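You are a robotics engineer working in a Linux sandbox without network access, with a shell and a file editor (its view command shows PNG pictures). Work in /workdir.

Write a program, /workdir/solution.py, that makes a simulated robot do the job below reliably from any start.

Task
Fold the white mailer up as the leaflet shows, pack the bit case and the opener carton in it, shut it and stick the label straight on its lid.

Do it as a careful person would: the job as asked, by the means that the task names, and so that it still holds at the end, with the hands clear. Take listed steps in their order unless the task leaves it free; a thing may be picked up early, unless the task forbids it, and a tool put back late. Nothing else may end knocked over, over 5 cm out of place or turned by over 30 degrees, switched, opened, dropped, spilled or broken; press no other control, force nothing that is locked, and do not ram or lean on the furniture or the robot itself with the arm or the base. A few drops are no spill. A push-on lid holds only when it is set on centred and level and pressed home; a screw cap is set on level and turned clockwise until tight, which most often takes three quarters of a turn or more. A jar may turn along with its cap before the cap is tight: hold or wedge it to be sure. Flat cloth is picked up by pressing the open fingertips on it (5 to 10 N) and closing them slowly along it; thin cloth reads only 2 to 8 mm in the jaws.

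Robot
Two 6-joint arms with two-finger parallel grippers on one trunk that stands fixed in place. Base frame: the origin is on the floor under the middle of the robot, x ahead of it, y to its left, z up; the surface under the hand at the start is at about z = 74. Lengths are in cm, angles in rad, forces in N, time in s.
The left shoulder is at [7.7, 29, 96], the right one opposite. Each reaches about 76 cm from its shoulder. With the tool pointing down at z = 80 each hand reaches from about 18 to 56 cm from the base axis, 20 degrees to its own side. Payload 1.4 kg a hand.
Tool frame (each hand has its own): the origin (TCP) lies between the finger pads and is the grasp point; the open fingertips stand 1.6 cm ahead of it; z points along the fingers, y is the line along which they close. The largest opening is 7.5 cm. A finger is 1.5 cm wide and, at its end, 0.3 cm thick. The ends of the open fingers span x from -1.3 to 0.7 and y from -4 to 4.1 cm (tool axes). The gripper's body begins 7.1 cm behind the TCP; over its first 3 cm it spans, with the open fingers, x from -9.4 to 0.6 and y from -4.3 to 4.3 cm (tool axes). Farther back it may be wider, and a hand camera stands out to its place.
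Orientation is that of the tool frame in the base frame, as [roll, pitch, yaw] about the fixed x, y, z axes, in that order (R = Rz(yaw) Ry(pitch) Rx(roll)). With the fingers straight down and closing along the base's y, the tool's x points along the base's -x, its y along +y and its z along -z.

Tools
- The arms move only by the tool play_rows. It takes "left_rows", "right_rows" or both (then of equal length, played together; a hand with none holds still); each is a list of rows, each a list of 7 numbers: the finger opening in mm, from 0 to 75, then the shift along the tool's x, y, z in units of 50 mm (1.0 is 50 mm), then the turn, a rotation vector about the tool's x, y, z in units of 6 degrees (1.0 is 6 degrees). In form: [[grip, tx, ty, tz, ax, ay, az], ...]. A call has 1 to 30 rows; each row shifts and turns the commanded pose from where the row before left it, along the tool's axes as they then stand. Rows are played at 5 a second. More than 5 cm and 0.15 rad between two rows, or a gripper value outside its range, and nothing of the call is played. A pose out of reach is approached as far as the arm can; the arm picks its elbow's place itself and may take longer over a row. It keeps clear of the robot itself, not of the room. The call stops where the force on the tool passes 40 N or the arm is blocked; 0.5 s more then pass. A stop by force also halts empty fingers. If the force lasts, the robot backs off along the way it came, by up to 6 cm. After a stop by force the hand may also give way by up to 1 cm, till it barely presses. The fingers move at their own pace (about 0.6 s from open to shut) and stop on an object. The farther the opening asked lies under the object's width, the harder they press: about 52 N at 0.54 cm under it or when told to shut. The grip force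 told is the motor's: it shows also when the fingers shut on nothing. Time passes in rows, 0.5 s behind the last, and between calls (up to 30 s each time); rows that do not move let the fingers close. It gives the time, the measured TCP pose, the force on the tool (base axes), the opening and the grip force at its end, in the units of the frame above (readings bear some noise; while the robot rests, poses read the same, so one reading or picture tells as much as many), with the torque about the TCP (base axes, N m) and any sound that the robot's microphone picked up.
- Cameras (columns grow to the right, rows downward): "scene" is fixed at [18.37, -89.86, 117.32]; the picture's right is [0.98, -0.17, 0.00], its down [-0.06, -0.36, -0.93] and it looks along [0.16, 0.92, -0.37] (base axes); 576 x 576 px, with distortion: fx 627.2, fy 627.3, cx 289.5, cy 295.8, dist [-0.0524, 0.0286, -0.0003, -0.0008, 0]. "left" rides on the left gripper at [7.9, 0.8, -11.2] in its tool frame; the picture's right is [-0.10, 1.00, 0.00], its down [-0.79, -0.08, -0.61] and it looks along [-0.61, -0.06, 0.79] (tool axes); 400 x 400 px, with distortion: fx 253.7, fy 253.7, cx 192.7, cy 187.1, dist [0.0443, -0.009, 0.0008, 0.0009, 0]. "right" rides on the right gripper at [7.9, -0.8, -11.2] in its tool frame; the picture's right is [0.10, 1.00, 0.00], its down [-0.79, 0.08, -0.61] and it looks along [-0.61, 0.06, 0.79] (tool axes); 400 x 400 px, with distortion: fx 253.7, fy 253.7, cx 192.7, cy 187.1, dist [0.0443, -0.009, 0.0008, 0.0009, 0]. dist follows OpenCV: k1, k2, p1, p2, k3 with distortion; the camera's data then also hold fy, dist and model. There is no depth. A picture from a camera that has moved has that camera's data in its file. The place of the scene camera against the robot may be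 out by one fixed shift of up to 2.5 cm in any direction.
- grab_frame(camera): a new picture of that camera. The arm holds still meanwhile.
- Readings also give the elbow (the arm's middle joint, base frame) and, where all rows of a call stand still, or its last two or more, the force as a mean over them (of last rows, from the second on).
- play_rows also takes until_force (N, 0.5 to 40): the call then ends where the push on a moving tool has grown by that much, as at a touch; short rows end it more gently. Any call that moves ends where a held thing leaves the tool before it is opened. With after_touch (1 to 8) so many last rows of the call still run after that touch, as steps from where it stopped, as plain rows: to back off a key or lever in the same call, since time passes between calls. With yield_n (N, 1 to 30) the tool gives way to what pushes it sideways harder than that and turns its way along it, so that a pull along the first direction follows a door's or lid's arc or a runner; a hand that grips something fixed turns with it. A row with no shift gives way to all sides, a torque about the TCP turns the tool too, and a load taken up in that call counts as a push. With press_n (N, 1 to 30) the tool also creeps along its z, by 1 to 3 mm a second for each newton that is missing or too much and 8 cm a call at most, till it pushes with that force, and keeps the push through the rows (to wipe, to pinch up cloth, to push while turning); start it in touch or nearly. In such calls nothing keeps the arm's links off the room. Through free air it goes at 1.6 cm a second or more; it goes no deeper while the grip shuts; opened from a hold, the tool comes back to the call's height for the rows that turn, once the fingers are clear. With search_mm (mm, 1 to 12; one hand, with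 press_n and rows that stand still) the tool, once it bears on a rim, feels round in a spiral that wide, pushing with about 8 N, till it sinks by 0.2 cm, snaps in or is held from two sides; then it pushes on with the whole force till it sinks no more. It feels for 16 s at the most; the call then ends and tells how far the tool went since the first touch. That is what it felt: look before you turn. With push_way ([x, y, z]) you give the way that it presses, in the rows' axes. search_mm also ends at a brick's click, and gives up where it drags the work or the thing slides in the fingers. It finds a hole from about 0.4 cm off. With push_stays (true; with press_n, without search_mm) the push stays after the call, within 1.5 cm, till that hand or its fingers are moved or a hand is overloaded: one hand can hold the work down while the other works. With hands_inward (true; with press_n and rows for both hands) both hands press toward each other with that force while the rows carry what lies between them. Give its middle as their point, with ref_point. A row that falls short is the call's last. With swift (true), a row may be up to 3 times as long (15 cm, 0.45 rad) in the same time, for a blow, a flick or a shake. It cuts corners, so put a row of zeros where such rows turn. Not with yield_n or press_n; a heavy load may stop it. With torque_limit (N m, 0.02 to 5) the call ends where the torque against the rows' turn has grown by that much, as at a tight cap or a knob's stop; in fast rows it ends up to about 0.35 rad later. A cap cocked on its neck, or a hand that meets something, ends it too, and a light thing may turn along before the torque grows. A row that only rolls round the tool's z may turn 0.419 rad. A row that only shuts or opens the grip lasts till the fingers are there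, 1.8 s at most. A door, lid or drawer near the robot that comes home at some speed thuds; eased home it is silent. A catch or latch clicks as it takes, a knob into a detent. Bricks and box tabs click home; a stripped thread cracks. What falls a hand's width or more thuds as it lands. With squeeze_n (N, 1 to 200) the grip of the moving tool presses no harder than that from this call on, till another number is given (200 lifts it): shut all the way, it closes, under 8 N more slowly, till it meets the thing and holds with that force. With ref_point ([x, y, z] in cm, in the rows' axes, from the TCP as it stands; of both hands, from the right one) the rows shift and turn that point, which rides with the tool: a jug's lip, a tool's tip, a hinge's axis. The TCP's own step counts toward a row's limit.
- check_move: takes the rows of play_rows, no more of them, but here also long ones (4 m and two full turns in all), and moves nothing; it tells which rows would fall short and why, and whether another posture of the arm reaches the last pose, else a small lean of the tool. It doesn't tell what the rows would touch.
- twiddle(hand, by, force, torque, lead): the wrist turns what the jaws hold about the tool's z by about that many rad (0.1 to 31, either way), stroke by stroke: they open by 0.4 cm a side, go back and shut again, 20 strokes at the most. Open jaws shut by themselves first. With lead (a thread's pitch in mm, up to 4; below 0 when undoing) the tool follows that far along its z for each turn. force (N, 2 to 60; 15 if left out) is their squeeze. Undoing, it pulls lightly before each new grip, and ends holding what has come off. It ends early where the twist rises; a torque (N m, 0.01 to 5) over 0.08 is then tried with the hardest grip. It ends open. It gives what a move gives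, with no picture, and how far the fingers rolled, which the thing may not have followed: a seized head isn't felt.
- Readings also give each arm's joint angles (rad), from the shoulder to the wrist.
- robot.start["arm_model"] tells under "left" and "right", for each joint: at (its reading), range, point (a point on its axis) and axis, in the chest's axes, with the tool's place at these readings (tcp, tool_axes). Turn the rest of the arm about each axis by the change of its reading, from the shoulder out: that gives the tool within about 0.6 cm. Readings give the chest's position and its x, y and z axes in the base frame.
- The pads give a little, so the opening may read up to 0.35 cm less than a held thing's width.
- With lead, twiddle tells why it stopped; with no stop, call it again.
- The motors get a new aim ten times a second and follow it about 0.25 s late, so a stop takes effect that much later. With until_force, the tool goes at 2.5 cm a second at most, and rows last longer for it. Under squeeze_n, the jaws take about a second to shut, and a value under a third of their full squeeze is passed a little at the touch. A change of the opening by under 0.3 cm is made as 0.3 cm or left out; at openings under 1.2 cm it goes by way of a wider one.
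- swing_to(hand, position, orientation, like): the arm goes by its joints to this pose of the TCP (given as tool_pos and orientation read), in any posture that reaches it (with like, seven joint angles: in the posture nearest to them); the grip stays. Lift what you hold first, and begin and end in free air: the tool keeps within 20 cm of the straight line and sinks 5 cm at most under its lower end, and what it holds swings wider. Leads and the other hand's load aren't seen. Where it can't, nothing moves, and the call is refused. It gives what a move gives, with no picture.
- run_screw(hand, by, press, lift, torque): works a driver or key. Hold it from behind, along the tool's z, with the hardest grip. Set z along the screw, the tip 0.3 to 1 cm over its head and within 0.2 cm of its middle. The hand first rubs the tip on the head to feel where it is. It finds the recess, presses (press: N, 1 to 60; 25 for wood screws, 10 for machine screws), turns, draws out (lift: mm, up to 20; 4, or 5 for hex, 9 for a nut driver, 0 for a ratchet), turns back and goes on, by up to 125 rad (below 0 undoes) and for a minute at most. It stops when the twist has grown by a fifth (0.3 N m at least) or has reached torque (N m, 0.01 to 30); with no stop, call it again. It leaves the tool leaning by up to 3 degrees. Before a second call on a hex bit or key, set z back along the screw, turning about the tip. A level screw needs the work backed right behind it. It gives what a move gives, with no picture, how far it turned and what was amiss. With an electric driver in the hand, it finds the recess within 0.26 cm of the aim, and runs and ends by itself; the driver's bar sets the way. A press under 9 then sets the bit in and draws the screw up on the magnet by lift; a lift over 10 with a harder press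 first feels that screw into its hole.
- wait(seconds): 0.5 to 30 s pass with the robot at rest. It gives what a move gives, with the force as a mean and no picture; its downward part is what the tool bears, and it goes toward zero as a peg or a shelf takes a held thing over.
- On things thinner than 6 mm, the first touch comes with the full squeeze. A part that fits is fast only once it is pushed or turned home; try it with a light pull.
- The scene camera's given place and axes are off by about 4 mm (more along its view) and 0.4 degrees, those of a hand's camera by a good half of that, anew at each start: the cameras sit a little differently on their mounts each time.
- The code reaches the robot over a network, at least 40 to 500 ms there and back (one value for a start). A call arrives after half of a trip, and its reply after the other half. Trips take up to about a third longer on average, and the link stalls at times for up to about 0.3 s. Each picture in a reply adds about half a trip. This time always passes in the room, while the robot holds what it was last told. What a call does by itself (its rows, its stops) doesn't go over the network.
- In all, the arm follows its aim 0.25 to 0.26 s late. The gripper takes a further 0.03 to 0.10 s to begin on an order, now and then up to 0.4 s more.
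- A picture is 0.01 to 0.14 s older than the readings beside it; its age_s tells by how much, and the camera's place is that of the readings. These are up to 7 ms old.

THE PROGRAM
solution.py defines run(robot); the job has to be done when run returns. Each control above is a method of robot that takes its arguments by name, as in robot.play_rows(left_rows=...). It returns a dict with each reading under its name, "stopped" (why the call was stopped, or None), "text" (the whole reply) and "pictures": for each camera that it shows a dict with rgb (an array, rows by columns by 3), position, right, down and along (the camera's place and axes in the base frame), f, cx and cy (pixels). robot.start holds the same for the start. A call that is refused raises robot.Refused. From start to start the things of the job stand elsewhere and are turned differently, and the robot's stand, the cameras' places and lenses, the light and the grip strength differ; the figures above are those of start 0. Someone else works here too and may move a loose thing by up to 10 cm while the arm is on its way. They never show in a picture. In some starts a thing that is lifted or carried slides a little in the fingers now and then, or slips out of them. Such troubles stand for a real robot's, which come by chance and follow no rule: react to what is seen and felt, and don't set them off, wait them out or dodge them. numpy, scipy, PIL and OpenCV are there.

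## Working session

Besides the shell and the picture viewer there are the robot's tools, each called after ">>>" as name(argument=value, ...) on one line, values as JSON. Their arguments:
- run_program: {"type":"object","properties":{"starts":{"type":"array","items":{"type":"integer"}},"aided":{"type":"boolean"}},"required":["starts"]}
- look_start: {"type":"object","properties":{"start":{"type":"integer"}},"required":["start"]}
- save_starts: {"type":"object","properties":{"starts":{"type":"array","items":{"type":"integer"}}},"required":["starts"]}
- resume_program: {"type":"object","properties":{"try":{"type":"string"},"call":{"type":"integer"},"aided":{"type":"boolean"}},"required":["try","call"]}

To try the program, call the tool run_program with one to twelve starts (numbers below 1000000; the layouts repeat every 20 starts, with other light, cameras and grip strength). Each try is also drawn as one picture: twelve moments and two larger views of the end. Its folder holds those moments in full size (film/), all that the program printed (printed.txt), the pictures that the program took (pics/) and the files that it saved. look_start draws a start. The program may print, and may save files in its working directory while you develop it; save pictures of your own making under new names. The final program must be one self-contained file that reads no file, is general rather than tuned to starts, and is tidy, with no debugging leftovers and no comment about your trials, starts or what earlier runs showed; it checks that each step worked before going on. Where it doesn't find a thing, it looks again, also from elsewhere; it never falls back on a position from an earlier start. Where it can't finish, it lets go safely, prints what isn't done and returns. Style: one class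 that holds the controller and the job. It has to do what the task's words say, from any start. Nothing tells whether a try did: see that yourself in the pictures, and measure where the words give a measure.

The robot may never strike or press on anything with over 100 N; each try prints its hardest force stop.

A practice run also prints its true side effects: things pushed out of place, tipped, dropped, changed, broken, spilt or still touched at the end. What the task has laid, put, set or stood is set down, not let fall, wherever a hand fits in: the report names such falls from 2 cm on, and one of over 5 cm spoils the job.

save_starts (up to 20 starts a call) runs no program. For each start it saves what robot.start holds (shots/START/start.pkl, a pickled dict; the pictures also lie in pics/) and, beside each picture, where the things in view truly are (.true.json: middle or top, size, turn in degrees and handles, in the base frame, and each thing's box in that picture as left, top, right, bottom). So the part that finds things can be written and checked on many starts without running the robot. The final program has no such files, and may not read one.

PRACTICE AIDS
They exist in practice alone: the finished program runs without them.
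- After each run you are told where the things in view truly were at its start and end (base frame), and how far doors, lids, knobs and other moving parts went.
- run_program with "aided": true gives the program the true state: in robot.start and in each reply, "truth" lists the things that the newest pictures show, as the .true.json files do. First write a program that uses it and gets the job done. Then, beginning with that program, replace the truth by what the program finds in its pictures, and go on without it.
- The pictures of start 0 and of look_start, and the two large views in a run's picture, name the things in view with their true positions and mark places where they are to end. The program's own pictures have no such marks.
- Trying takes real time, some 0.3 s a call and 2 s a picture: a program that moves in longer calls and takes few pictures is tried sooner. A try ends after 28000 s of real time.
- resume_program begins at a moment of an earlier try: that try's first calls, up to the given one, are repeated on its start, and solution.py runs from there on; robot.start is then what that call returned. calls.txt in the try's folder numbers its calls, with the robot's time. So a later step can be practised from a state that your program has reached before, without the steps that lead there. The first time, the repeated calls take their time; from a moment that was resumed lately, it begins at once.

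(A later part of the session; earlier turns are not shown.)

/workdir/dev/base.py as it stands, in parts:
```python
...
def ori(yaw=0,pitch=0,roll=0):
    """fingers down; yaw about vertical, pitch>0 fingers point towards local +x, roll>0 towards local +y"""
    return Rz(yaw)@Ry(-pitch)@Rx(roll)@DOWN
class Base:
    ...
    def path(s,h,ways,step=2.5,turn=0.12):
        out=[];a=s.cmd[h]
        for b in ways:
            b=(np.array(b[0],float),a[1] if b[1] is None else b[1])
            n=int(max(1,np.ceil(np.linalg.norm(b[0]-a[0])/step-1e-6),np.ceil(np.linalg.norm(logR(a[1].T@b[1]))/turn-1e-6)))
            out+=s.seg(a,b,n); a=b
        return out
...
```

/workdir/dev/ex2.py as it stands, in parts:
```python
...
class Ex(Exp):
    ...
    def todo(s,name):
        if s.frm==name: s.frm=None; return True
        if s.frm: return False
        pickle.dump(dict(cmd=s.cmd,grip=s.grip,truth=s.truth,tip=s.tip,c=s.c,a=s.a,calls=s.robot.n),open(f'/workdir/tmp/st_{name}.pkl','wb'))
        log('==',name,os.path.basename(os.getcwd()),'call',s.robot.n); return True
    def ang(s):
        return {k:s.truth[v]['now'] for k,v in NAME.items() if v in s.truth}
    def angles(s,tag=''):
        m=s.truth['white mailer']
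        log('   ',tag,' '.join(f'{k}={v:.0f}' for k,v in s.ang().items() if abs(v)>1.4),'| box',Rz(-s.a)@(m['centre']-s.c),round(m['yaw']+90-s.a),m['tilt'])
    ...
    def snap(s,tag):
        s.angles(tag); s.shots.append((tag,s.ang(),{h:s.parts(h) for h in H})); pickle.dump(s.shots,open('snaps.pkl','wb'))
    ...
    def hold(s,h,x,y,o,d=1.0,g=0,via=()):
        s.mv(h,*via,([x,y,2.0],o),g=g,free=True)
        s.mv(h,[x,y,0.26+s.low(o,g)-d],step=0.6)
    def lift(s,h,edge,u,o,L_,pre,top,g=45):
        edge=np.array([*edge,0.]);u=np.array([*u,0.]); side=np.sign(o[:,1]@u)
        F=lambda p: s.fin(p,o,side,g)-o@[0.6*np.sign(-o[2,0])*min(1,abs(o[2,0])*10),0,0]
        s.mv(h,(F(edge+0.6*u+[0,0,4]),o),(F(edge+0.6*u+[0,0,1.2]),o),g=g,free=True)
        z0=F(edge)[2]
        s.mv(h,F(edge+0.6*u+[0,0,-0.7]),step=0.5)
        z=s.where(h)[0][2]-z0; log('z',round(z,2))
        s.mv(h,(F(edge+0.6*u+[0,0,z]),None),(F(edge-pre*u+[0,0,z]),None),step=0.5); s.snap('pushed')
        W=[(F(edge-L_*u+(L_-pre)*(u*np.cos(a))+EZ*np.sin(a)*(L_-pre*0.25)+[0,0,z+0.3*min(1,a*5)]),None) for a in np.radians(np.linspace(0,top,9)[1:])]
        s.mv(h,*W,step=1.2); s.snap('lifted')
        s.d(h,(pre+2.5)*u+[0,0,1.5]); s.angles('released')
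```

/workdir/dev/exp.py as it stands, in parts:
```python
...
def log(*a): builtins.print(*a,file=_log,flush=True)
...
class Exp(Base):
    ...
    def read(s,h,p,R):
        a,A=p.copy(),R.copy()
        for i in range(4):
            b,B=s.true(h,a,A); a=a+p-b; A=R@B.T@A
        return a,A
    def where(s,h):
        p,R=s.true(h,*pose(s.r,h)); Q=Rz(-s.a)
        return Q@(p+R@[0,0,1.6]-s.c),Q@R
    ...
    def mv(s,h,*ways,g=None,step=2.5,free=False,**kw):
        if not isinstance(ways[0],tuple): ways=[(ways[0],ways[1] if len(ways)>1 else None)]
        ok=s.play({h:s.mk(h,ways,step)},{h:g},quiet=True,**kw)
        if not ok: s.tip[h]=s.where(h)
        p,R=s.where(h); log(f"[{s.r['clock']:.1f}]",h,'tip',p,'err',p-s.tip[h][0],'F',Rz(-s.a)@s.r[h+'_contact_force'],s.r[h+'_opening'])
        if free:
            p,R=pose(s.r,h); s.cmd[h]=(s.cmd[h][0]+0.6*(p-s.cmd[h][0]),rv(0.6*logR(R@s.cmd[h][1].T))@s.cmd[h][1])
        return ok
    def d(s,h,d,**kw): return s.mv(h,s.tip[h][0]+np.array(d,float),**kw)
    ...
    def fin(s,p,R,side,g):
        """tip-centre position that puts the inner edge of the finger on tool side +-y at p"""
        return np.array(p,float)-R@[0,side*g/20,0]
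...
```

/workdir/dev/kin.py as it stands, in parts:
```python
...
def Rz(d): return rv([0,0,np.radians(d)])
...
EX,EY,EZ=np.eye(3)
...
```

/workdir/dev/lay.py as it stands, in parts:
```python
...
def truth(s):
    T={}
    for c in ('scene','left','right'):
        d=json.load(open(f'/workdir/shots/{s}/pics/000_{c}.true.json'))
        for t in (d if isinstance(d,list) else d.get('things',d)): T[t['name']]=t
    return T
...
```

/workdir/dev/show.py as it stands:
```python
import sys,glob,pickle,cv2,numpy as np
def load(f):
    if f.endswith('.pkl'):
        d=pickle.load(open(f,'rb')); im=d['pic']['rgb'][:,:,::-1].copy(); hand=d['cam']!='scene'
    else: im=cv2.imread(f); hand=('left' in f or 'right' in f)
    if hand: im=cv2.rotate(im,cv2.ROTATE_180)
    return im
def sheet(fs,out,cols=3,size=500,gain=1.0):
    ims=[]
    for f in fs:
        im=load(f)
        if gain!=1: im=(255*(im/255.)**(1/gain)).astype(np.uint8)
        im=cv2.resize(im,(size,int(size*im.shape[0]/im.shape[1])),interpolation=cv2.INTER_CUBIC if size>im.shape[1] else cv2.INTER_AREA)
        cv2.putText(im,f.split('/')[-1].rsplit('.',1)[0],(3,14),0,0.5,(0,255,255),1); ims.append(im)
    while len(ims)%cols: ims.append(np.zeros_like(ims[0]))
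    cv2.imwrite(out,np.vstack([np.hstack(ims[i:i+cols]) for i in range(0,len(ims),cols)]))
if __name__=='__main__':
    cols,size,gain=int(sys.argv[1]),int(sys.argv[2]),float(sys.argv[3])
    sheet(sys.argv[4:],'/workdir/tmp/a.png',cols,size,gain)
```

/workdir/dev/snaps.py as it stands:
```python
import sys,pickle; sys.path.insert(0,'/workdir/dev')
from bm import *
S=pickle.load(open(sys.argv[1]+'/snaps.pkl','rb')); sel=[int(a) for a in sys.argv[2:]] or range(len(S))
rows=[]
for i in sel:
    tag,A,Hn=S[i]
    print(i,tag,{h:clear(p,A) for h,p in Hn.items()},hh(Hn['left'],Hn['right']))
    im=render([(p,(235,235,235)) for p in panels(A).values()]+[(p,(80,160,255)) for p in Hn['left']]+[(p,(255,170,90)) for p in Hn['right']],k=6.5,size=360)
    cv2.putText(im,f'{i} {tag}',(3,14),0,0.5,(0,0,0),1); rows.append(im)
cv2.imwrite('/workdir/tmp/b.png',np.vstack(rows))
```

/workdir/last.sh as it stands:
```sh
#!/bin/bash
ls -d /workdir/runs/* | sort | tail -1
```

View /workdir/tmp/a.png

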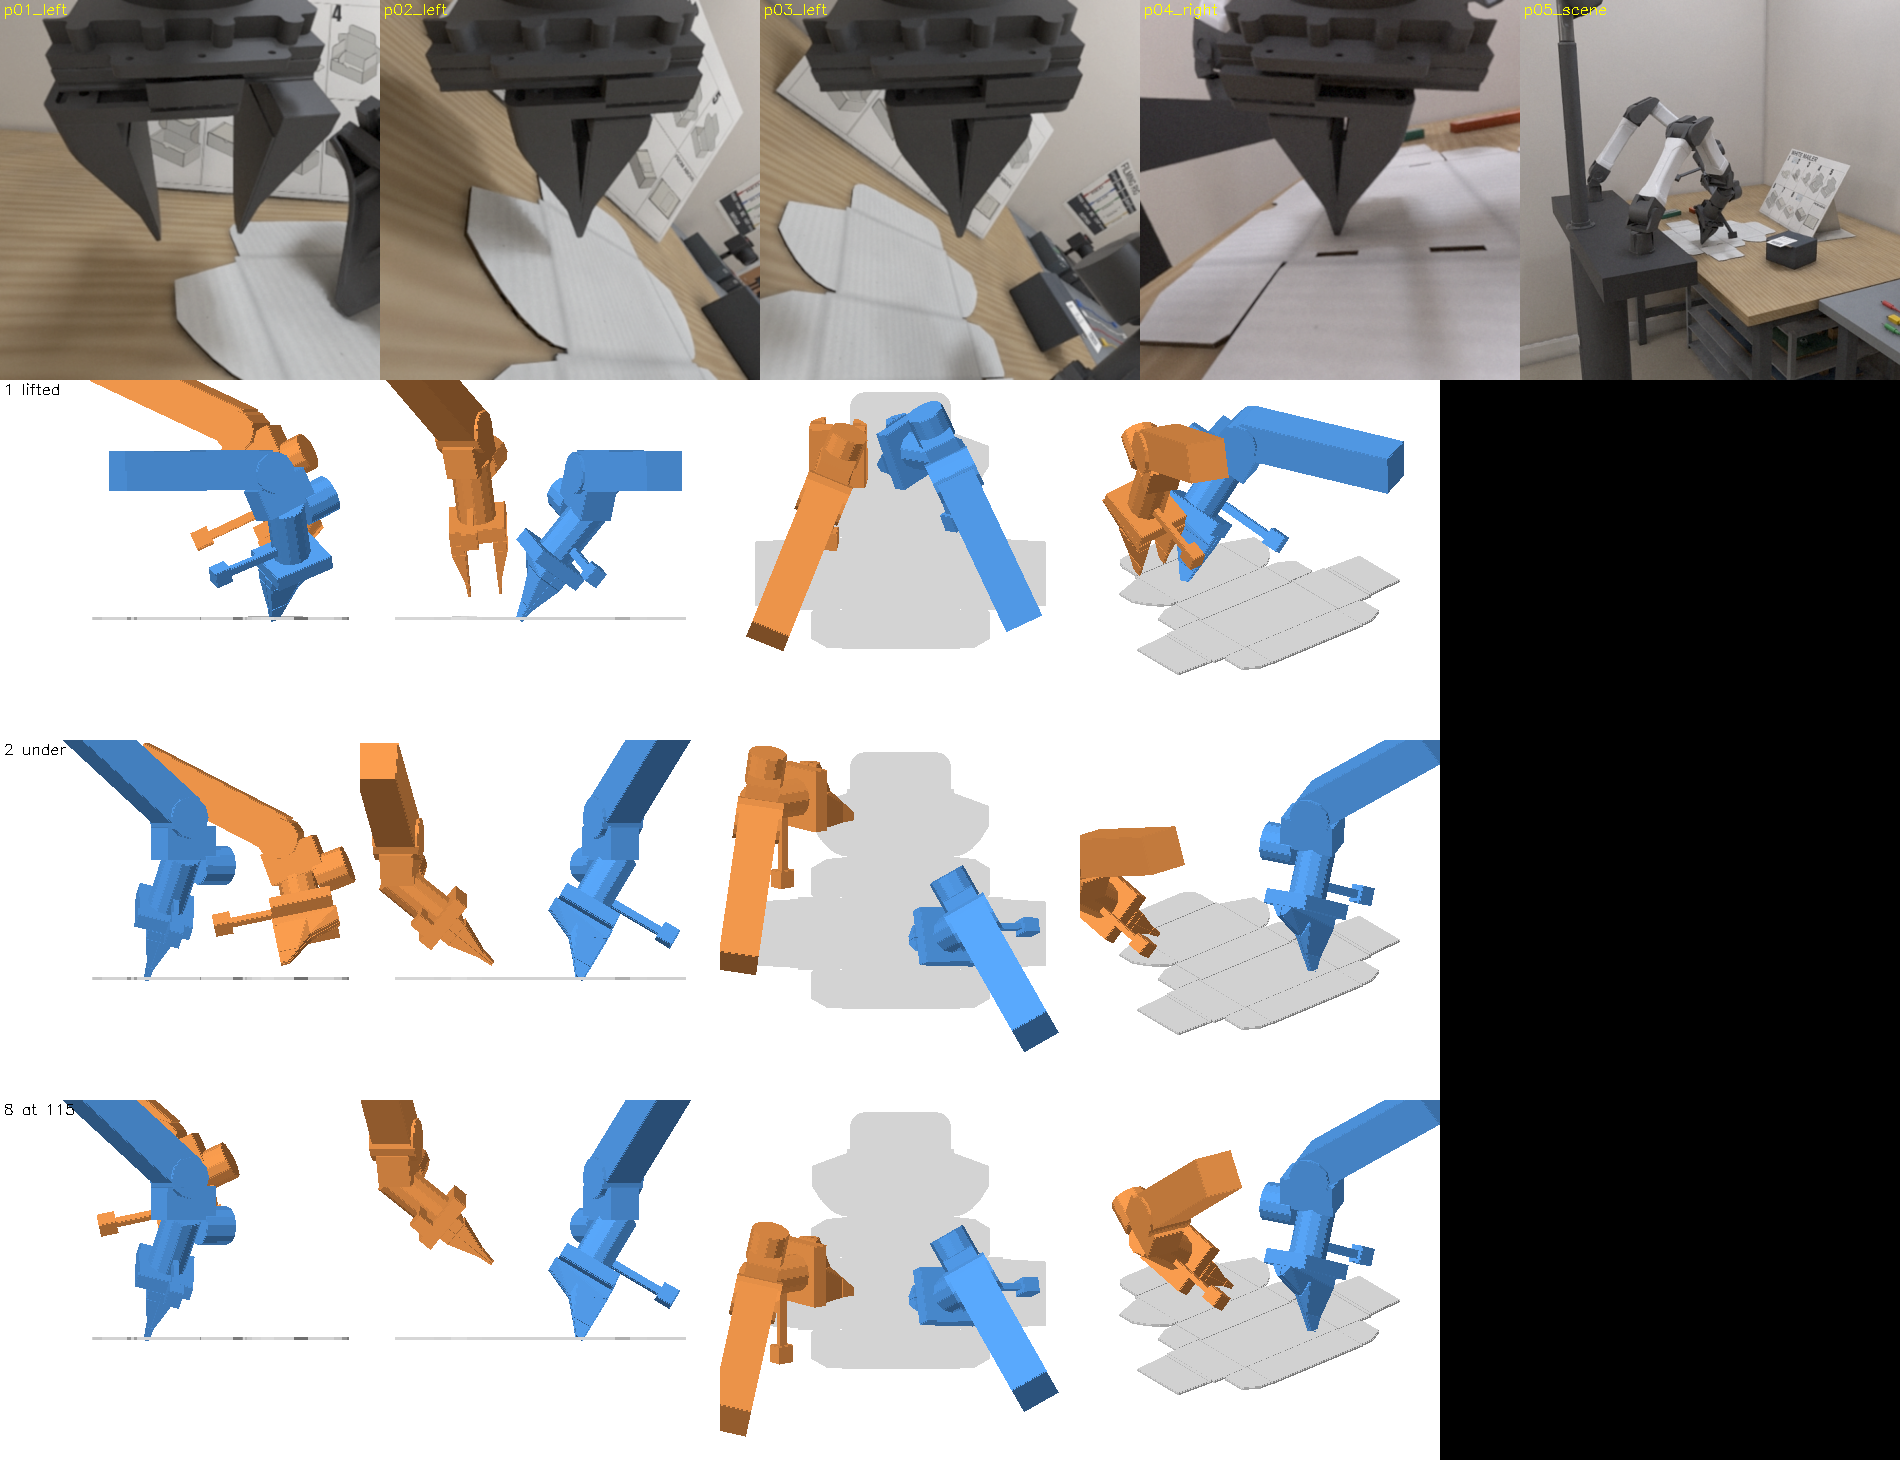

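```bash
cd /workdir; cat > solution.py <<'E'
import sys; sys.path.insert(0,'/workdir/dev')
from ex2 import *
import base,exp,ex2
def run(robot):
    b=Ex(robot,11); L,R=H
    b.mv(L,[0,26,10],ori(0,0,-10),g=0,free=True)
    b.hold(R,0,12,ori(20,0,35),d=1.5,via=[([0,10,8],ori(20,0,35))])
    lg=exp.log; exp.log=lambda *a:None
    def trial(yaw,pitch,roll,dz,pre,g=45,step=1.2):
        h=L;o=ori(yaw,pitch,roll); m=b.truth['white mailer']; off=Rz(-b.a)@(m['centre']-b.c)
        edge=np.array([0,22.25+off[1],0]);u=EY;L_=6.3
        F=lambda p: b.fin(p,o,1,g)-o@[0.6*np.sign(-o[2,0])*min(1,abs(o[2,0])*10),0,0]
        b.mv(h,(F(edge+0.6*u+[0,0,2.5]),o),(F(edge+0.6*u+[0,0,1.2]),o),g=g,free=True)
        z0=F(edge)[2]
        b.mv(h,F(edge+0.6*u+[0,0,-0.7]),step=0.5)
        z=b.where(h)[0][2]-z0+dz
        b.mv(h,(F(edge+0.6*u+[0,0,z]),None),(F(edge-pre*u+[0,0,z]),None),step=0.5)
        e=b.where(h)[0]-F(edge); f=Rz(-b.a)@b.r[h+'_contact_force']
        W=[(F(edge-L_*u+(L_-pre)*(u*np.cos(a))+EZ*np.sin(a)*(L_-pre*0.25)+[0,0,z+0.3*min(1,a*5)]),None) for a in np.radians(np.linspace(0,26,5)[1:])]
        b.mv(h,*W,step=step); A=b.ang()
        lg((yaw,pitch,roll,dz,pre,g),'z',round(z-dz,2),'at',e,'F',f,'->',A['Ltop'],A['Linner'],b.where(h)[0]-F(edge))
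        b.d(h,(pre+2)*u+[0,0,0.5])
    for t in [(0,0,-7,0,1.6),(0,10,-7,0,1.6),(0,25,-7,0,1.6),(0,-10,-7,0,1.6),(0,3,-7,0,1.6),(0,-3,-7,0,1.6),(0,0,-12,0,1.6),(0,0,-20,0,1.6),(0,0,-4,0,1.6,65),(0,0,-7,0.15,1.6),(0,0,-7,0.3,1.6),(0,0,-7,-0.2,1.6),(0,0,-7,0,0.8),(0,0,-7,0,0.5),(10,0,-7,0,1.6),(-10,0,-7,0,1.6),(-10,25,-7,0,1.6),(10,25,-7,0,1.6),(0,25,-15,0,1.6),(0,25,-7,-0.2,1.6),(0,0,-7,0,1.6)]:
        trial(*t)
E
```

```text
(no output)
```

>>> run_program(starts=[11], aided=true)

```text
start 11: the program ran to its end; ended at 169 s after 108 calls; force stops 0; side effects: swap box left side is still touched; picture: runs/016_start11/film.png
truly, at the start (base frame, cm): white mailer middle [37.8, 2.7, 74.1], turned -87.0 degrees; bit case middle [37.4, 34.9, 74.9], turned -164.0 degrees; white mailer inside top [38.2, 2.7, 74.3], turned -87.0 degrees; opener carton middle [54.1, 35.6, 74.9], turned -175.0 degrees; label middle [50.2, -30.5, 81.5], turned -74.0 degrees; white mailer left inner wall middle [36.9, 22.1, 74.1], turned to 0.0 degrees (shut 90.0, open 0.0); white mailer left wall top middle [37.0, 18.6, 74.1], turned to 0.0 degrees (shut 90.0, open 0.0); white mailer left outer wall middle [37.2, 15.1, 74.1], turned to -0.0 degrees (shut 90.0, open 0.0); white mailer left front ear middle [28.8, 13.6, 74.1], turned to -0.0 degrees (shut 90.0, open 0.0); white mailer left back ear middle [45.6, 14.4, 74.1], turned to 0.0 degrees (shut 90.0, open 0.0); white mailer left lid wing middle [54.2, 14.0, 74.1], turned to 0.0 degrees (shut 90.0, open 0.0); white mailer front wall middle [29.3, 2.3, 74.1], turned to 0.0 degrees (shut 90.0, open 0.0); white mailer back wall middle [46.3, 3.1, 74.1], turned to -0.0 degrees (shut 90.0, open 0.0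); label feeder middle [54.3, -29.3, 77.7], turned -74.0 degrees; white mailer right inner wall middle [38.7, -16.7, 74.1], turned to 0.0 degrees (shut 90.0, open 0.0); white mailer lid middle [54.7, 3.5, 74.1], turned to -0.0 degrees (shut 90.0, open 0.0)
truly, at the end (base frame, cm): white mailer middle [37.7, 3.0, 74.2], turned -87.0 degrees; bit case middle [37.4, 34.9, 74.9], turned -164.0 degrees; white mailer inside top [38.1, 3.0, 74.3], turned -87.0 degrees; opener carton middle [54.1, 35.6, 74.9], turned -175.0 degrees; label middle [50.2, -30.5, 81.5], turned -74.0 degrees; white mailer left outer wall middle [37.0, 15.4, 74.1], turned to -0.0 degrees (shut 90.0, open 0.0); white mailer left wall top middle [36.8, 18.9, 74.1], turned to -0.0 degrees (shut 90.0, open 0.0); white mailer left inner wall middle [36.6, 22.3, 74.2], turned to 0.1 degrees (shut 90.0, open 0.0); white mailer left back ear middle [45.5, 14.8, 74.2], turned to 0.0 degrees (shut 90.0, open 0.0); white mailer left front ear middle [28.7, 13.9, 74.2], turned to 0.0 degrees (shut 90.0, open 0.0); white mailer back wall middle [46.2, 3.4, 74.2], turned to 0.0 degrees (shut 90.0, open 0.0); white mailer front wall middle [29.2, 2.5, 74.2], turned to 0.0 degrees (shut 90.0, open 0.0); white mailer left lid wing middle [54.0, 14.4, 74.2], turned to 0.0 degrees (shut 90.0, open 0.0); white mailer lid middle [54.6, 3.9, 74.1], turned to -0.0 degrees (shut 90.0, open 0.0); white mailer right outer wall middle [38.4, -9.5, 74.2], turned to -0.0 degrees (shut 90.0, open 0.0); white mailer right back ear middle [46.7, -7.9, 74.2], turned to 0.0 degrees (shut 90.0, open 0.0)
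truly, parts that move: white mailer left inner wall turns from 90 (shut) to 0 (open) degrees: 0 at the start, -0.1 to 12.4 on the way, 0.1 at the end; white mailer left wall top turns from 90 (shut) to 0 (open) degrees: 0 at the start, -0.1 to 13.1 on the way, -0 at the end; white mailer left outer wall turns from 90 (shut) to 0 (open) degrees: -0 at the start, -0 to -0 on the way, -0 at the end; white mailer left front ear turns from 90 (shut) to 0 (open) degrees: -0 at the start, -0 to -0 on the way, 0 at the end; white mailer left back ear turns from 90 (shut) to 0 (open) degrees: 0 at the start, 0 to 0 on the way, 0 at the end; white mailer left lid wing turns from 90 (shut) to 0 (open) degrees: 0 at the start, 0 to 0 on the way, 0 at the end; white mailer front wall turns from 90 (shut) to 0 (open) degrees: 0 at the start, 0 to 0 on the way, 0 at the end; white mailer back wall turns from 90 (shut) to 0 (open) degrees: -0 at the start, -0 to -0 on the way, 0 at the end
```

```bash
cd /workdir; d=$(./last.sh); cat $d/log.txt
```

```text
[1.7] left tip [ 0.17 25.97 10.16] err [ 0.17 -0.03  0.16] F [ 0.08 -0.4   1.  ] 0.0
[7.7] right tip [ 0.13 11.94  2.16] err [ 0.13 -0.06  0.16] F [-7.51 -6.24  1.7 ] 0.0
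[9.6] right tip [-0.11 12.11 -0.29] err [-0.11  0.11  0.77] F [-3.62 -6.43  8.5 ] 0.0
(0, 0, -7, 0, 1.6, 45) z -0.26 at [-0.26 -0.23 -0.35] F [-2.91  5.95  6.2 ] -> 11.6 10.9 [-0.24 -0.69  2.21]
(0, 10, -7, 0, 1.6, 45) z -0.33 at [-0.06 -0.25 -0.38] F [-1.32  5.77  9.2 ] -> 1.0 0.9 [-0.05 -1.85  2.15]
(0, 25, -7, 0, 1.6, 45) z -0.33 at [-0.01  0.05 -0.34] F [-5.37 10.98 19.9 ] -> 1.2 1.1 [ 0.11 -1.87  2.29]
(0, -10, -7, 0, 1.6, 45) z -0.23 at [-0.05 -0.29 -0.25] F [-2.65  7.14  3.5 ] -> 12.2 11.5 [-0.08 -0.72  2.2 ]
(0, 3, -7, 0, 1.6, 45) z -0.27 at [-0.07 -0.22 -0.33] F [-2.38  6.62  4.9 ] -> 10.8 10.5 [-0.02 -0.68  2.05]
(0, -3, -7, 0, 1.6, 45) z -0.25 at [-0.21 -0.25 -0.3 ] F [-2.26  6.92  4.4 ] -> 11.9 11.3 [-0.21 -0.71  2.27]
(0, 0, -12, 0, 1.6, 45) z -0.21 at [-0.11 -0.06 -0.32] F [-2.3   6.12  7.7 ] -> 11.2 10.6 [-0.07 -0.76  2.18]
(0, 0, -20, 0, 1.6, 45) z -0.21 at [-0.05  0.35 -0.34] F [ 4.18  9.81 12.3 ] -> 0.1 0.2 [-0.01 -1.84  2.34]
(0, 0, -4, 0, 1.6, 65) z -0.24 at [-0.07 -0.32 -0.21] F [-3.45  7.28  3.7 ] -> 12.7 11.7 [-0.05 -0.79  2.37]
(0, 0, -7, 0.15, 1.6, 45) z -0.25 at [-0.1  -0.31 -0.1 ] F [-3.07  6.76  0.6 ] -> 13.0 12.4 [-0.08 -0.9   2.51]
(0, 0, -7, 0.3, 1.6, 45) z -0.26 at [-0.08 -0.34  0.  ] F [-4.07  6.81  1.8 ] -> 13.1 12.3 [-0.07 -0.87  2.53]
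(0, 0, -7, -0.2, 1.6, 45) z -0.24 at [-0.04 -0.19 -0.37] F [-1.04  7.46  7.5 ] -> 10.9 10.2 [-0.02 -0.71  2.06]
(0, 0, -7, 0, 0.8, 45) z -0.27 at [-0.06 -0.24 -0.21] F [-0.84  3.34  1.1 ] -> -0.0 0.1 [-0.09 -1.06  2.47]
(0, 0, -7, 0, 0.5, 45) z -0.24 at [-0.09 -0.13 -0.17] F [3.4  2.04 3.  ] -> 0.1 0.3 [-0.05 -0.98  2.45]
(10, 0, -7, 0, 1.6, 45) z -0.29 at [-0.11 -0.27 -0.36] F [ 1.82  8.52 10.2 ] -> 11.3 10.6 [-0.11 -0.71  2.13]
(-10, 0, -7, 0, 1.6, 45) z -0.28 at [-0.11 -0.18 -0.36] F [-2.02  5.81  7.  ] -> 11.2 10.9 [-0.08 -0.66  2.12]
(-10, 25, -7, 0, 1.6, 45) z -0.39 at [-0.05  0.18 -0.4 ] F [-6.91 12.25 25.1 ] -> 0.1 -0.1 [-0.02 -1.85  2.26]
(10, 25, -7, 0, 1.6, 45) z -0.28 at [-0.06 -0.26 -0.31] F [-0.    6.11  6.2 ] -> 12.3 11.5 [-0.08 -0.82  2.33]
(0, 25, -15, 0, 1.6, 45) z -0.35 at [-0.08  0.19 -0.45] F [-9.07  9.05 27.2 ] -> 0.0 0.1 [-0.05 -1.9   2.32]
(0, 25, -7, -0.2, 1.6, 45) z -0.35 at [-0.07  0.14 -0.38] F [-7.94 11.6  23.3 ] -> 0.9 0.8 [ 0.16 -1.95  2.33]
(0, 0, -7, 0, 1.6, 45) z -0.26 at [-0.1  -0.33 -0.32] F [-2.19  6.41  3.5 ] -> 12.9 12.0 [-0.07 -0.83  2.23]
```

```bash
cd /workdir; python3 - <<'E'
s=open('solution.py').read()
s=s.replace("""        W=[(F(edge-L_*u+(L_-pre)*(u*np.cos(a))+EZ*np.sin(a)*(L_-pre*0.25)+[0,0,z+0.3*min(1,a*5)]),None) for a in np.radians(np.linspace(0,26,5)[1:])]""",
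"""        W=[(F(edge-L_*u+(L_-pre)*(u*np.cos(a))+EZ*np.sin(a)*(L_-pre*0.1)+[0,0,z]),None) for a in np.radians([1,2,3,4,5,6,7.5,10,14,20,26])]""")
i=s.index("    for t in [")
s=s[:i]+"""    for t in [(0,0,-7,0.1,1.6),(0,10,-7,0.1,1.6),(0,25,-7,0.1,1.6),(0,25,-5,0.1,1.6,75),(0,10,-5,0.1,1.6,75),(0,0,-5,0.1,1.6,75),(0,-15,-5,0.1,1.6,75),(0,0,-20,0.1,1.6),(-10,25,-7,0.1,1.6),(0,25,-15,0.1,1.6),(0,25,-7,-0.2,1.6),(0,25,-7,0.3,1.6),(0,0,-5,0.3,1.6,75),(0,0,-5,0.45,1.6,75),(0,0,-5,-0.3,1.6,75),(0,0,-5,0.1,1.1,75),(0,0,-5,0.1,0.8,75),(0,0,-5,0.1,2.3,75),(20,0,-5,0.1,1.6,75),(-20,0,-5,0.1,1.6,75)]:
        trial(*t)
"""
s=s.replace("b.hold(R,0,12,ori(20,0,35)","b.hold(R,0,11,ori(20,0,42)")
open('solution.py','w').write(s)
E
```

```text
(no output)
```

>>> run_program(starts=[11], aided=true)

```text
start 11: the program ran to its end; ended at 191 s after 103 calls; force stops 0; side effects: swap box left side is still touched; picture: runs/017_start11/film.png
truly, at the start (base frame, cm): white mailer middle [37.8, 2.7, 74.1], turned -87.0 degrees; bit case middle [37.4, 34.9, 74.9], turned -164.0 degrees; white mailer inside top [38.2, 2.7, 74.3], turned -87.0 degrees; opener carton middle [54.1, 35.6, 74.9], turned -175.0 degrees; label middle [50.2, -30.5, 81.5], turned -74.0 degrees; white mailer left inner wall middle [36.9, 22.1, 74.1], turned to 0.0 degrees (shut 90.0, open 0.0); white mailer left wall top middle [37.0, 18.6, 74.1], turned to 0.0 degrees (shut 90.0, open 0.0); white mailer left outer wall middle [37.2, 15.1, 74.1], turned to -0.0 degrees (shut 90.0, open 0.0); white mailer left front ear middle [28.8, 13.6, 74.1], turned to -0.0 degrees (shut 90.0, open 0.0); white mailer left back ear middle [45.6, 14.4, 74.1], turned to 0.0 degrees (shut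 90.0, open 0.0); white mailer left lid wing middle [54.2, 14.0, 74.1], turned to 0.0 degrees (shut 90.0, open 0.0); white mailer front wall middle [29.3, 2.3, 74.1], turned to 0.0 degrees (shut 90.0, open 0.0); white mailer back wall middle [46.3, 3.1, 74.1], turned to -0.0 degrees (shut 90.0, open 0.0); label feeder middle [54.3, -29.3, 77.7], turned -74.0 degrees; white mailer right inner wall middle [38.7, -16.7, 74.1], turned to 0.0 degrees (shut 90.0, open 0.0); white mailer lid middle [54.7, 3.5, 74.1], turned to -0.0 degrees (shut 90.0, open 0.0)
truly, at the end (base frame, cm): white mailer middle [37.9, 2.5, 74.1], turned -86.0 degrees; bit case middle [37.4, 34.9, 74.9], turned -164.0 degrees; white mailer inside top [38.3, 2.6, 74.3], turned -86.0 degrees; opener carton middle [54.1, 35.6, 74.9], turned -175.0 degrees; label middle [50.2, -30.5, 81.5], turned -74.0 degrees; white mailer left outer wall middle [37.0, 15.0, 74.1], turned to -0.0 degrees (shut 90.0, open 0.0); white mailer left inner wall middle [36.5, 21.9, 74.2], turned to 0.1 degrees (shut 90.0, open 0.0); white mailer left wall top middle [36.8, 18.5, 74.1], turned to -0.0 degrees (shut 90.0, open 0.0); white mailer left back ear middle [45.5, 14.5, 74.2], turned to 0.0 degrees (shut 90.0, open 0.0); white mailer left front ear middle [28.7, 13.3, 74.2], turned to 0.0 degrees (shut 90.0, open 0.0); white mailer back wall middle [46.4, 3.1, 74.1], turned to -0.0 degrees (shut 90.0, open 0.0); white mailer front wall middle [29.4, 2.0, 74.2], turned to 0.0 degrees (shut 90.0, open 0.0); white mailer left lid wing middle [54.1, 14.2, 74.2], turned to 0.0 degrees (shut 90.0, open 0.0); white mailer lid middle [54.8, 3.7, 74.2], turned to 0.0 degrees (shut 90.0, open 0.0); white mailer right outer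 wall middle [38.7, -9.9, 74.2], turned to 0.0 degrees (shut 90.0, open 0.0); white mailer right back ear middle [47.0, -8.2, 74.2], turned to 0.0 degrees (shut 90.0, open 0.0)
truly, parts that move: white mailer left inner wall turns from 90 (shut) to 0 (open) degrees: 0 at the start, 0 to 12.7 on the way, 0.1 at the end; white mailer left wall top turns from 90 (shut) to 0 (open) degrees: 0 at the start, -0.1 to 13.6 on the way, -0 at the end; white mailer left outer wall turns from 90 (shut) to 0 (open) degrees: -0 at the start, -0 to -0 on the way, -0 at the end; white mailer left front ear turns from 90 (shut) to 0 (open) degrees: -0 at the start, -0 to -0 on the way, 0 at the end; white mailer left back ear turns from 90 (shut) to 0 (open) degrees: 0 at the start, 0 to 0 on the way, 0 at the end; white mailer left lid wing turns from 90 (shut) to 0 (open) degrees: 0 at the start, 0 to 0 on the way, 0 at the end; white mailer front wall turns from 90 (shut) to 0 (open) degrees: 0 at the start, 0 to 0 on the way, 0 at the end; white mailer back wall turns from 90 (shut) to 0 (open) degrees: -0 at the start, -0 to -0 on the way, -0 at the end
```

```bash
cd /workdir; d=$(./last.sh); cat $d/log.txt
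```

```text
[1.7] left tip [ 0.13 25.98 10.13] err [ 0.13 -0.02  0.13] F [ 0.38 -0.42  1.1 ] 0.0
[7.7] right tip [ 0.15 10.97  2.08] err [ 0.15 -0.03  0.08] F [-8.24 -4.8   1.6 ] 0.0
[9.6] right tip [-0.24 11.21 -0.22] err [-0.24  0.21  0.82] F [-4.97 -5.36  7.9 ] 0.0
(0, 0, -7, 0.1, 1.6, 45) z -0.25 at [-0.23 -0.23 -0.33] F [-4.01  6.1   4.  ] -> 11.3 10.7 [-0.2  -0.67  2.14]
(0, 10, -7, 0.1, 1.6, 45) z -0.32 at [-0.11 -0.31 -0.36] F [-1.47  6.88  4.4 ] -> 0.8 0.8 [-0.04 -1.81  2.21]
(0, 25, -7, 0.1, 1.6, 45) z -0.33 at [-0.08 -0.27 -0.31] F [-2.88  6.55  9.8 ] -> 0.9 0.8 [ 0.05 -1.85  2.23]
(0, 25, -5, 0.1, 1.6, 75) z -0.33 at [ 0.04 -0.27 -0.33] F [-3.78  8.7   7.  ] -> 12.5 11.6 [ 0.06 -0.77  2.07]
(0, 10, -5, 0.1, 1.6, 75) z -0.31 at [-0.06 -0.28 -0.29] F [-1.02  5.86  1.2 ] -> 1.2 1.3 [ 0.05 -1.79  2.34]
(0, 0, -5, 0.1, 1.6, 75) z -0.28 at [ 0.01 -0.31 -0.27] F [-1.68  6.59  0.3 ] -> 13.6 12.7 [-0.03 -0.86  2.26]
(0, -15, -5, 0.1, 1.6, 75) z -0.16 at [-0.06 -0.24 -0.09] F [-1.56  4.98  1.3 ] -> 12.3 11.7 [-0.09 -0.78  2.4 ]
(0, 0, -20, 0.1, 1.6, 45) z -0.2 at [-0.11  0.19 -0.35] F [ 2.49  9.89 13.6 ] -> 9.5 9.2 [-0.11 -0.73  1.89]
(-10, 25, -7, 0.1, 1.6, 45) z -0.32 at [ 0.08 -0.23 -0.31] F [-3.43  7.68 10.5 ] -> -0.0 0.0 [ 0.05 -1.91  2.28]
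(0, 25, -15, 0.1, 1.6, 45) z -0.37 at [-0.06  0.31 -0.42] F [-8.11 10.21 21.4 ] -> 0.0 -0.0 [ 0.04 -1.88  2.17]
(0, 25, -7, -0.2, 1.6, 45) z -0.29 at [ 0.03  0.12 -0.36] F [-5.79 10.6  21.5 ] -> 0.9 0.8 [ 0.27 -1.89  2.15]
(0, 25, -7, 0.3, 1.6, 45) z -0.3 at [ 0.11 -0.3  -0.26] F [-3.59  8.39  5.5 ] -> 0.6 1.1 [ 0.13 -1.87  2.37]
(0, 0, -5, 0.3, 1.6, 75) z -0.29 at [-0.02 -0.32  0.02] F [-2.37  6.72  0.8 ] -> 12.5 11.8 [ 0.01 -0.82  2.27]
(0, 0, -5, 0.45, 1.6, 75) z -0.3 at [ 0.09 -1.51  0.29] F [-2.45  1.02  0.7 ] -> -0.0 0.1 [ 0.09 -1.99  2.77]
(0, 0, -5, -0.3, 1.6, 75) z -0.31 at [-0.13 -0.3  -0.44] F [-0.44  9.33  8.3 ] -> 11.1 10.6 [-0.11 -0.74  2.04]
(0, 0, -5, 0.1, 1.1, 75) z -0.29 at [-0.09 -0.26 -0.32] F [-3.24  5.36  2.5 ] -> 11.8 11.0 [-0.1  -0.74  2.2 ]
(0, 0, -5, 0.1, 0.8, 75) z -0.31 at [-0.12 -0.22 -0.29] F [-1.92  3.7   2.3 ] -> 11.8 10.9 [-0.16 -0.69  2.33]
(0, 0, -5, 0.1, 2.3, 75) z -0.28 at [-0.27 -0.55 -0.27] F [-2.83  7.55  1.5 ] -> 12.0 11.4 [-0.25 -1.04  2.16]
(20, 0, -5, 0.1, 1.6, 75) z -0.3 at [-0.16 -0.15 -0.38] F [-3.    8.26  6.6 ] -> 11.4 10.7 [-0.22 -0.62  2.06]
(-20, 0, -5, 0.1, 1.6, 75) z -0.31 at [-0.08  0.03 -0.22] F [-1.82  7.9   0.7 ] -> 12.5 11.7 [-0.08 -0.48  2.26]
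```

```bash
cd /workdir; python3 - <<'E'
s=open('dev/ex2.py').read()
i=s.index("    def lift(")
s=s[:i]+'''    def lift(s,h,edge,u,o,L_,pre,top,g=60):
        edge=np.array([*edge,0.]);u=np.array([*u,0.]); side=np.sign(o[:,1]@u)
        F=lambda p: s.fin(p,o,side,g)-o@[0.6*np.sign(-o[2,0])*min(1,abs(o[2,0])*10),0,0]
        s.mv(h,(F(edge+0.6*u+[0,0,4]),o),(F(edge+0.6*u+[0,0,1.2]),o),g=g,free=True)
        z0=F(edge)[2]
        s.mv(h,F(edge+0.6*u+[0,0,-0.7]),step=0.5)
        z=s.where(h)[0][2]-z0+0.12; log('z',round(z,2))
        s.mv(h,(F(edge+0.6*u+[0,0,z]),None),(F(edge-pre*u+[0,0,z]),None),step=0.5); s.snap('pushed')
        W=[(F(edge-L_*u+(L_-pre)*(u*np.cos(a))+EZ*np.sin(a)*(L_-pre*0.2)+[0,0,z]),None) for a in np.radians([1.5,3,4.5,6,8,*np.linspace(8,top,7)[1:]])]
        s.mv(h,*W,step=1.2); s.snap('lifted')
        s.d(h,(pre+2.5)*u+[0,0,1.5]); s.angles('released')
'''
open('dev/ex2.py','w').write(s)
E
cat > sheet.sh <<'E'
#!/bin/bash
# sheet.sh [snap indices]
cd /workdir; d=$(./last.sh); python3 dev/show.py 5 360 1.3 $d/p*.pkl
if [ $# -gt 0 ]; then python3 dev/snaps.py $d "$@" | sed 's/np.float64//g'; python3 -c "
import cv2,numpy as np
a=cv2.imread('tmp/a.png');b=cv2.imread('tmp/b.png');w=max(a.shape[1],b.shape[1])
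cv2.imwrite('tmp/a.png',np.vstack([cv2.copyMakeBorder(i,0,0,0,w-i.shape[1],0) for i in (a,b)]))"; fi
E
chmod +x sheet.sh
cat > solution.py <<'E'
import sys; sys.path.insert(0,'/workdir/dev')
from ex2 import *
def run(robot):
    b=Ex(robot,11); L,R=H
    if b.todo('wing'):
        b.mv(L,[14,18,10],ori(12,25,-7),g=45,free=True)
        b.hold(R,15.5,2,ori(20,26,34),d=1.4,via=[([14,0,8],ori(20,26,34))])
        b.lift(L,(17.5,13.5),(0,1),ori(14,25,-8),5.35,1.6,50,g=45)
        b.pic(L)
    if b.todo('lid'):
        o=ori(0,12,-50)
        b.mv(L,([18.5,18,6],None),([18.5,15.5,3],o),([18.5,15,1.2],o),g=0,free=True)
        b.d(R,[-2,0,4]); b.hold(R,-3,-6,ori(90,30,15),d=1.3,via=[([-3,-6,6],ori(90,30,15))])
        b.mv(L,([18.5,15,0.7],o),([18.5,12.5,0.7],o),([18.5,10,1.5],o),([18.3,7.5,2.5],o),step=1); b.snap('under'); b.pic(L)
        def at(a,r=13):
            a=np.radians(a); return np.array([5.4+r*np.cos(a)+0.6,7.5,r*np.sin(a)])
        a0=15
        for a in (30,50,70,90,105,115):
            b.mv(L,*[(at(x),o) for x in np.linspace(a0,a,4)],step=2); b.snap(f'at {a}')
            b.mv(L,*[(at(x),None) for x in np.linspace(a,max(10,a-42),4)],step=2); b.angles('   rel'); a0=max(10,a-42)
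        b.pic(L); b.pic(R)
    b.todo('end')
    b.pic('scene')
E
```

```text
(no output)
```

>>> run_program(starts=[11], aided=true)

```text
start 11: the program ran to its end; ended at 60 s after 30 calls; force stops 0; side effects: swap box is still touched; picture: runs/018_start11/film.png
truly, at the start (base frame, cm): white mailer middle [37.8, 2.7, 74.1], turned -87.0 degrees; bit case middle [37.4, 34.9, 74.9], turned -164.0 degrees; white mailer inside top [38.2, 2.7, 74.3], turned -87.0 degrees; opener carton middle [54.1, 35.6, 74.9], turned -175.0 degrees; label middle [50.2, -30.5, 81.5], turned -74.0 degrees; white mailer left inner wall middle [36.9, 22.1, 74.1], turned to 0.0 degrees (shut 90.0, open 0.0); white mailer left wall top middle [37.0, 18.6, 74.1], turned to 0.0 degrees (shut 90.0, open 0.0); white mailer left outer wall middle [37.2, 15.1, 74.1], turned to -0.0 degrees (shut 90.0, open 0.0); white mailer left front ear middle [28.8, 13.6, 74.1], turned to -0.0 degrees (shut 90.0, open 0.0); white mailer left back ear middle [45.6, 14.4, 74.1], turned to 0.0 degrees (shut 90.0, open 0.0); white mailer left lid wing middle [54.2, 14.0, 74.1], turned to 0.0 degrees (shut 90.0, open 0.0); white mailer front wall middle [29.3, 2.3, 74.1], turned to 0.0 degrees (shut 90.0, open 0.0); white mailer back wall middle [46.3, 3.1, 74.1], turned to -0.0 degrees (shut 90.0, open 0.0); label feeder middle [54.3, -29.3, 77.7], turned -74.0 degrees; white mailer right inner wall middle [38.7, -16.7, 74.1], turned to 0.0 degrees (shut 90.0, open 0.0); white mailer lid middle [54.7, 3.5, 74.1], turned to -0.0 degrees (shut 90.0, open 0.0)
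truly, at the end (base frame, cm): white mailer middle [38.6, 2.6, 74.1], turned -93.0 degrees; bit case middle [37.4, 34.9, 74.9], turned -164.0 degrees; white mailer inside top [39.0, 2.6, 74.3], turned -93.0 degrees; opener carton middle [54.1, 35.6, 74.9], turned -175.0 degrees; label middle [50.2, -30.5, 81.5], turned -74.0 degrees; white mailer right outer wall middle [37.9, -9.9, 74.2], turned to 0.1 degrees (shut 90.0, open 0.0); white mailer right front ear middle [29.6, -8.3, 74.2], turned to 0.1 degrees (shut 90.0, open 0.0); white mailer front wall middle [30.1, 3.1, 74.2], turned to 0.0 degrees (shut 90.0, open 0.0); white mailer right wall top middle [37.7, -13.4, 74.2], turned to -0.0 degrees (shut 90.0, open 0.0); white mailer right back ear middle [46.4, -9.2, 74.2], turned to 0.0 degrees (shut 90.0, open 0.0); white mailer right inner wall middle [37.5, -16.8, 74.2], turned to -0.0 degrees (shut 90.0, open 0.0); white mailer back wall middle [47.2, 2.1, 74.2], turned to 1.2 degrees (shut 90.0, open 0.0); white mailer left back ear middle [47.6, 13.5, 74.2], turned to 0.0 degrees (shut 90.0, open 0.0); white mailer left lid wing middle [56.1, 11.8, 75.6], turned to 32.7 degrees (shut 90.0, open 0.0); white mailer left outer wall middle [39.3, 15.1, 74.2], turned to 0.0 degrees (shut 90.0, open 0.0); white mailer left wall top middle [39.5, 18.6, 74.2], turned to -0.0 degrees (shut 90.0, open 0.0)
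truly, parts that move: white mailer left inner wall turns from 90 (shut) to 0 (open) degrees: 0 at the start, 0 to 0 on the way, -0 at the end; white mailer left wall top turns from 90 (shut) to 0 (open) degrees: 0 at the start, 0 to 0 on the way, -0 at the end; white mailer left outer wall turns from 90 (shut) to 0 (open) degrees: -0 at the start, -0 to -0 on the way, 0 at the end; white mailer left front ear turns from 90 (shut) to 0 (open) degrees: -0 at the start, -0 to -0 on the way, 0 at the end; white mailer left back ear turns from 90 (shut) to 0 (open) degrees: 0 at the start, 0 to 0 on the way, 0 at the end; white mailer left lid wing turns from 90 (shut) to 0 (open) degrees: 0 at the start, 0 to 53.3 on the way, 32.7 at the end; white mailer front wall turns from 90 (shut) to 0 (open) degrees: 0 at the start, 0 to 0 on the way, 0 at the end; white mailer back wall turns from 90 (shut) to 0 (open) degrees: -0 at the start, -0 to 16.1 on the way, 1.2 at the end
```

```bash
cd /workdir; cat $(./last.sh)/log.txt; ./sheet.sh 2 8
```

```text
== wing 018_start11 call 0
[2.3] left tip [13.84 18.06 10.21] err [-0.16  0.06  0.21] F [-0.02 -0.4   1.4 ] 4.51
[7.9] right tip [15.49  2.    2.2 ] err [-0.01 -0.    0.2 ] F [-9.21 -4.15  1.4 ] 0.0
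[9.6] right tip [15.61  2.23  0.06] err [0.11 0.23 0.79] F [-6.42 -4.29  7.8 ] 0.0
[11.5] left tip [18.56 12.03  1.84] err [ 0.12 -0.01  0.11] F [-1.4   0.07  1.7 ] 4.51
[13.1] left tip [18.42 12.08  0.27] err [-0.02  0.04  0.43] F [-6.88  2.54 10.6 ] 4.51
z -0.15
[15.2] left tip [18.33 11.25  0.22] err [-0.1   1.41 -0.17] F [-5.8   6.29  4.6 ] 4.53
    pushed  | box [0.11 0.19 0.2 ] 0 0
[18.2] left tip [18.38 10.06  3.72] err [-0.06  1.56 -0.52] F [-2.01  3.9  -1.6 ] 4.53
    lifted Lwing=39 | box [0.11 0.19 0.2 ] 0 0
[19.3] left tip [18.54 12.65  5.39] err [ 0.11  0.05 -0.35] F [ 2.17 -0.61 -2.2 ] 4.51
    released Lwing=14 | box [0.11 0.19 0.2 ] 0 0
== lid 018_start11 call 9
[22.8] left tip [18.56 15.15  0.98] err [ 0.06  0.15 -0.22] F [-6.09 -1.6   1.3 ] 0.0
[23.9] right tip [13.56  2.05  2.96] err [ 0.06  0.05 -0.31] F [ 6.99  3.66 -1.3 ] 0.0
[27.2] right tip [-3.09 -5.89  2.01] err [-0.09  0.11  0.01] F [ 0.09 -0.3   2.2 ] 0.0
[28.9] right tip [-3.16 -5.9   0.1 ] err [-0.16  0.1   0.77] F [-0.87 -5.56 18.6 ] 0.0
[31.8] left tip [18.55  7.81  2.09] err [ 0.25  0.31 -0.41] F [ 7.28  3.45 -3.4 ] 0.0
    under back=2 Lwing=53 | box [ 0.59 -0.13  0.1 ] -5 0
[33.7] left tip [17.46  7.95  5.73] err [ 0.21  0.45 -0.77] F [ 7.26  1.15 -5.3 ] 0.0
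    at 30 back=16 lid=6 Lwing=53 | box [ 0.79 -0.14  0.2 ] -6 0
[35.2] left tip [18.94  7.73  2.06] err [ 0.14  0.23 -0.19] F [-5.29  2.36  2.3 ] 0.0
       rel back=2 Lwing=51 | box [ 0.79 -0.14  0.1 ] -6 0
[37.4] left tip [14.36  7.6   9.58] err [-0.    0.1  -0.37] F [ 5.86  1.11 -0.8 ] 0.0
    at 50 Lwing=33 | box [ 0.79 -0.14  0.1 ] -6 0
[39.5] left tip [18.77  7.4   2.29] err [-0.03 -0.1   0.03] F [-6.73 -0.37  2.2 ] 0.0
       rel Lwing=33 | box [ 0.79 -0.14  0.1 ] -6 0
[42.2] left tip [10.4   7.62 12.23] err [-0.04  0.12  0.02] F [ 5.63  0.53 -1.2 ] 0.0
    at 70 Lwing=33 | box [ 0.79 -0.14  0.1 ] -6 0
[44.4] left tip [17.5   7.47  6.29] err [ 0.02 -0.03  0.19] F [-7.42 -0.24  1.1 ] 0.0
       rel Lwing=33 | box [ 0.79 -0.14  0.1 ] -6 0
[47.1] left tip [ 5.89  7.29 12.87] err [-0.11 -0.21 -0.13] F [ 5.12  0.25 -1.4 ] 0.0
    at 90 Lwing=33 | box [ 0.79 -0.14  0.1 ] -6 0
[49.3] left tip [14.78  7.22  9.62] err [ 0.08 -0.28 -0.04] F [-6.03 -0.51  0.9 ] 0.0
       rel Lwing=33 | box [ 0.79 -0.14  0.1 ] -6 0
[52.0] left tip [ 2.65  7.45 12.52] err [ 0.01 -0.05 -0.03] F [ 3.85  1.01 -0.5 ] 0.0
    at 105 Lwing=33 | box [ 0.79 -0.14  0.1 ] -6 0
[54.2] left tip [11.9   7.41 11.61] err [-0.01 -0.09  0.03] F [-6.19 -1.6   0.9 ] 0.0
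       rel Lwing=33 | box [ 0.79 -0.14  0.1 ] -6 0
[56.3] left tip [ 0.4   7.46 11.7 ] err [-0.1  -0.04 -0.08] F [ 4.43  0.48 -0.8 ] 0.0
    at 115 Lwing=33 | box [ 0.79 -0.14  0.1 ] -6 0
[58.5] left tip [ 9.7   7.54 12.5 ] err [-0.1   0.04  0.07] F [-5.34 -0.74  1.  ] 0.0
       rel Lwing=33 | box [ 0.79 -0.14  0.1 ] -6 0
== end 018_start11 call 29
2 under {'left': {'Lwing': ('mid', (-0.6))}, 'right': {'base': ('tip', (-0.2))}} (9,)
8 at 115 {'left': {}, 'right': {'base': ('tip', (-0.2))}} ((6.8), 'tip', 'fin')
```

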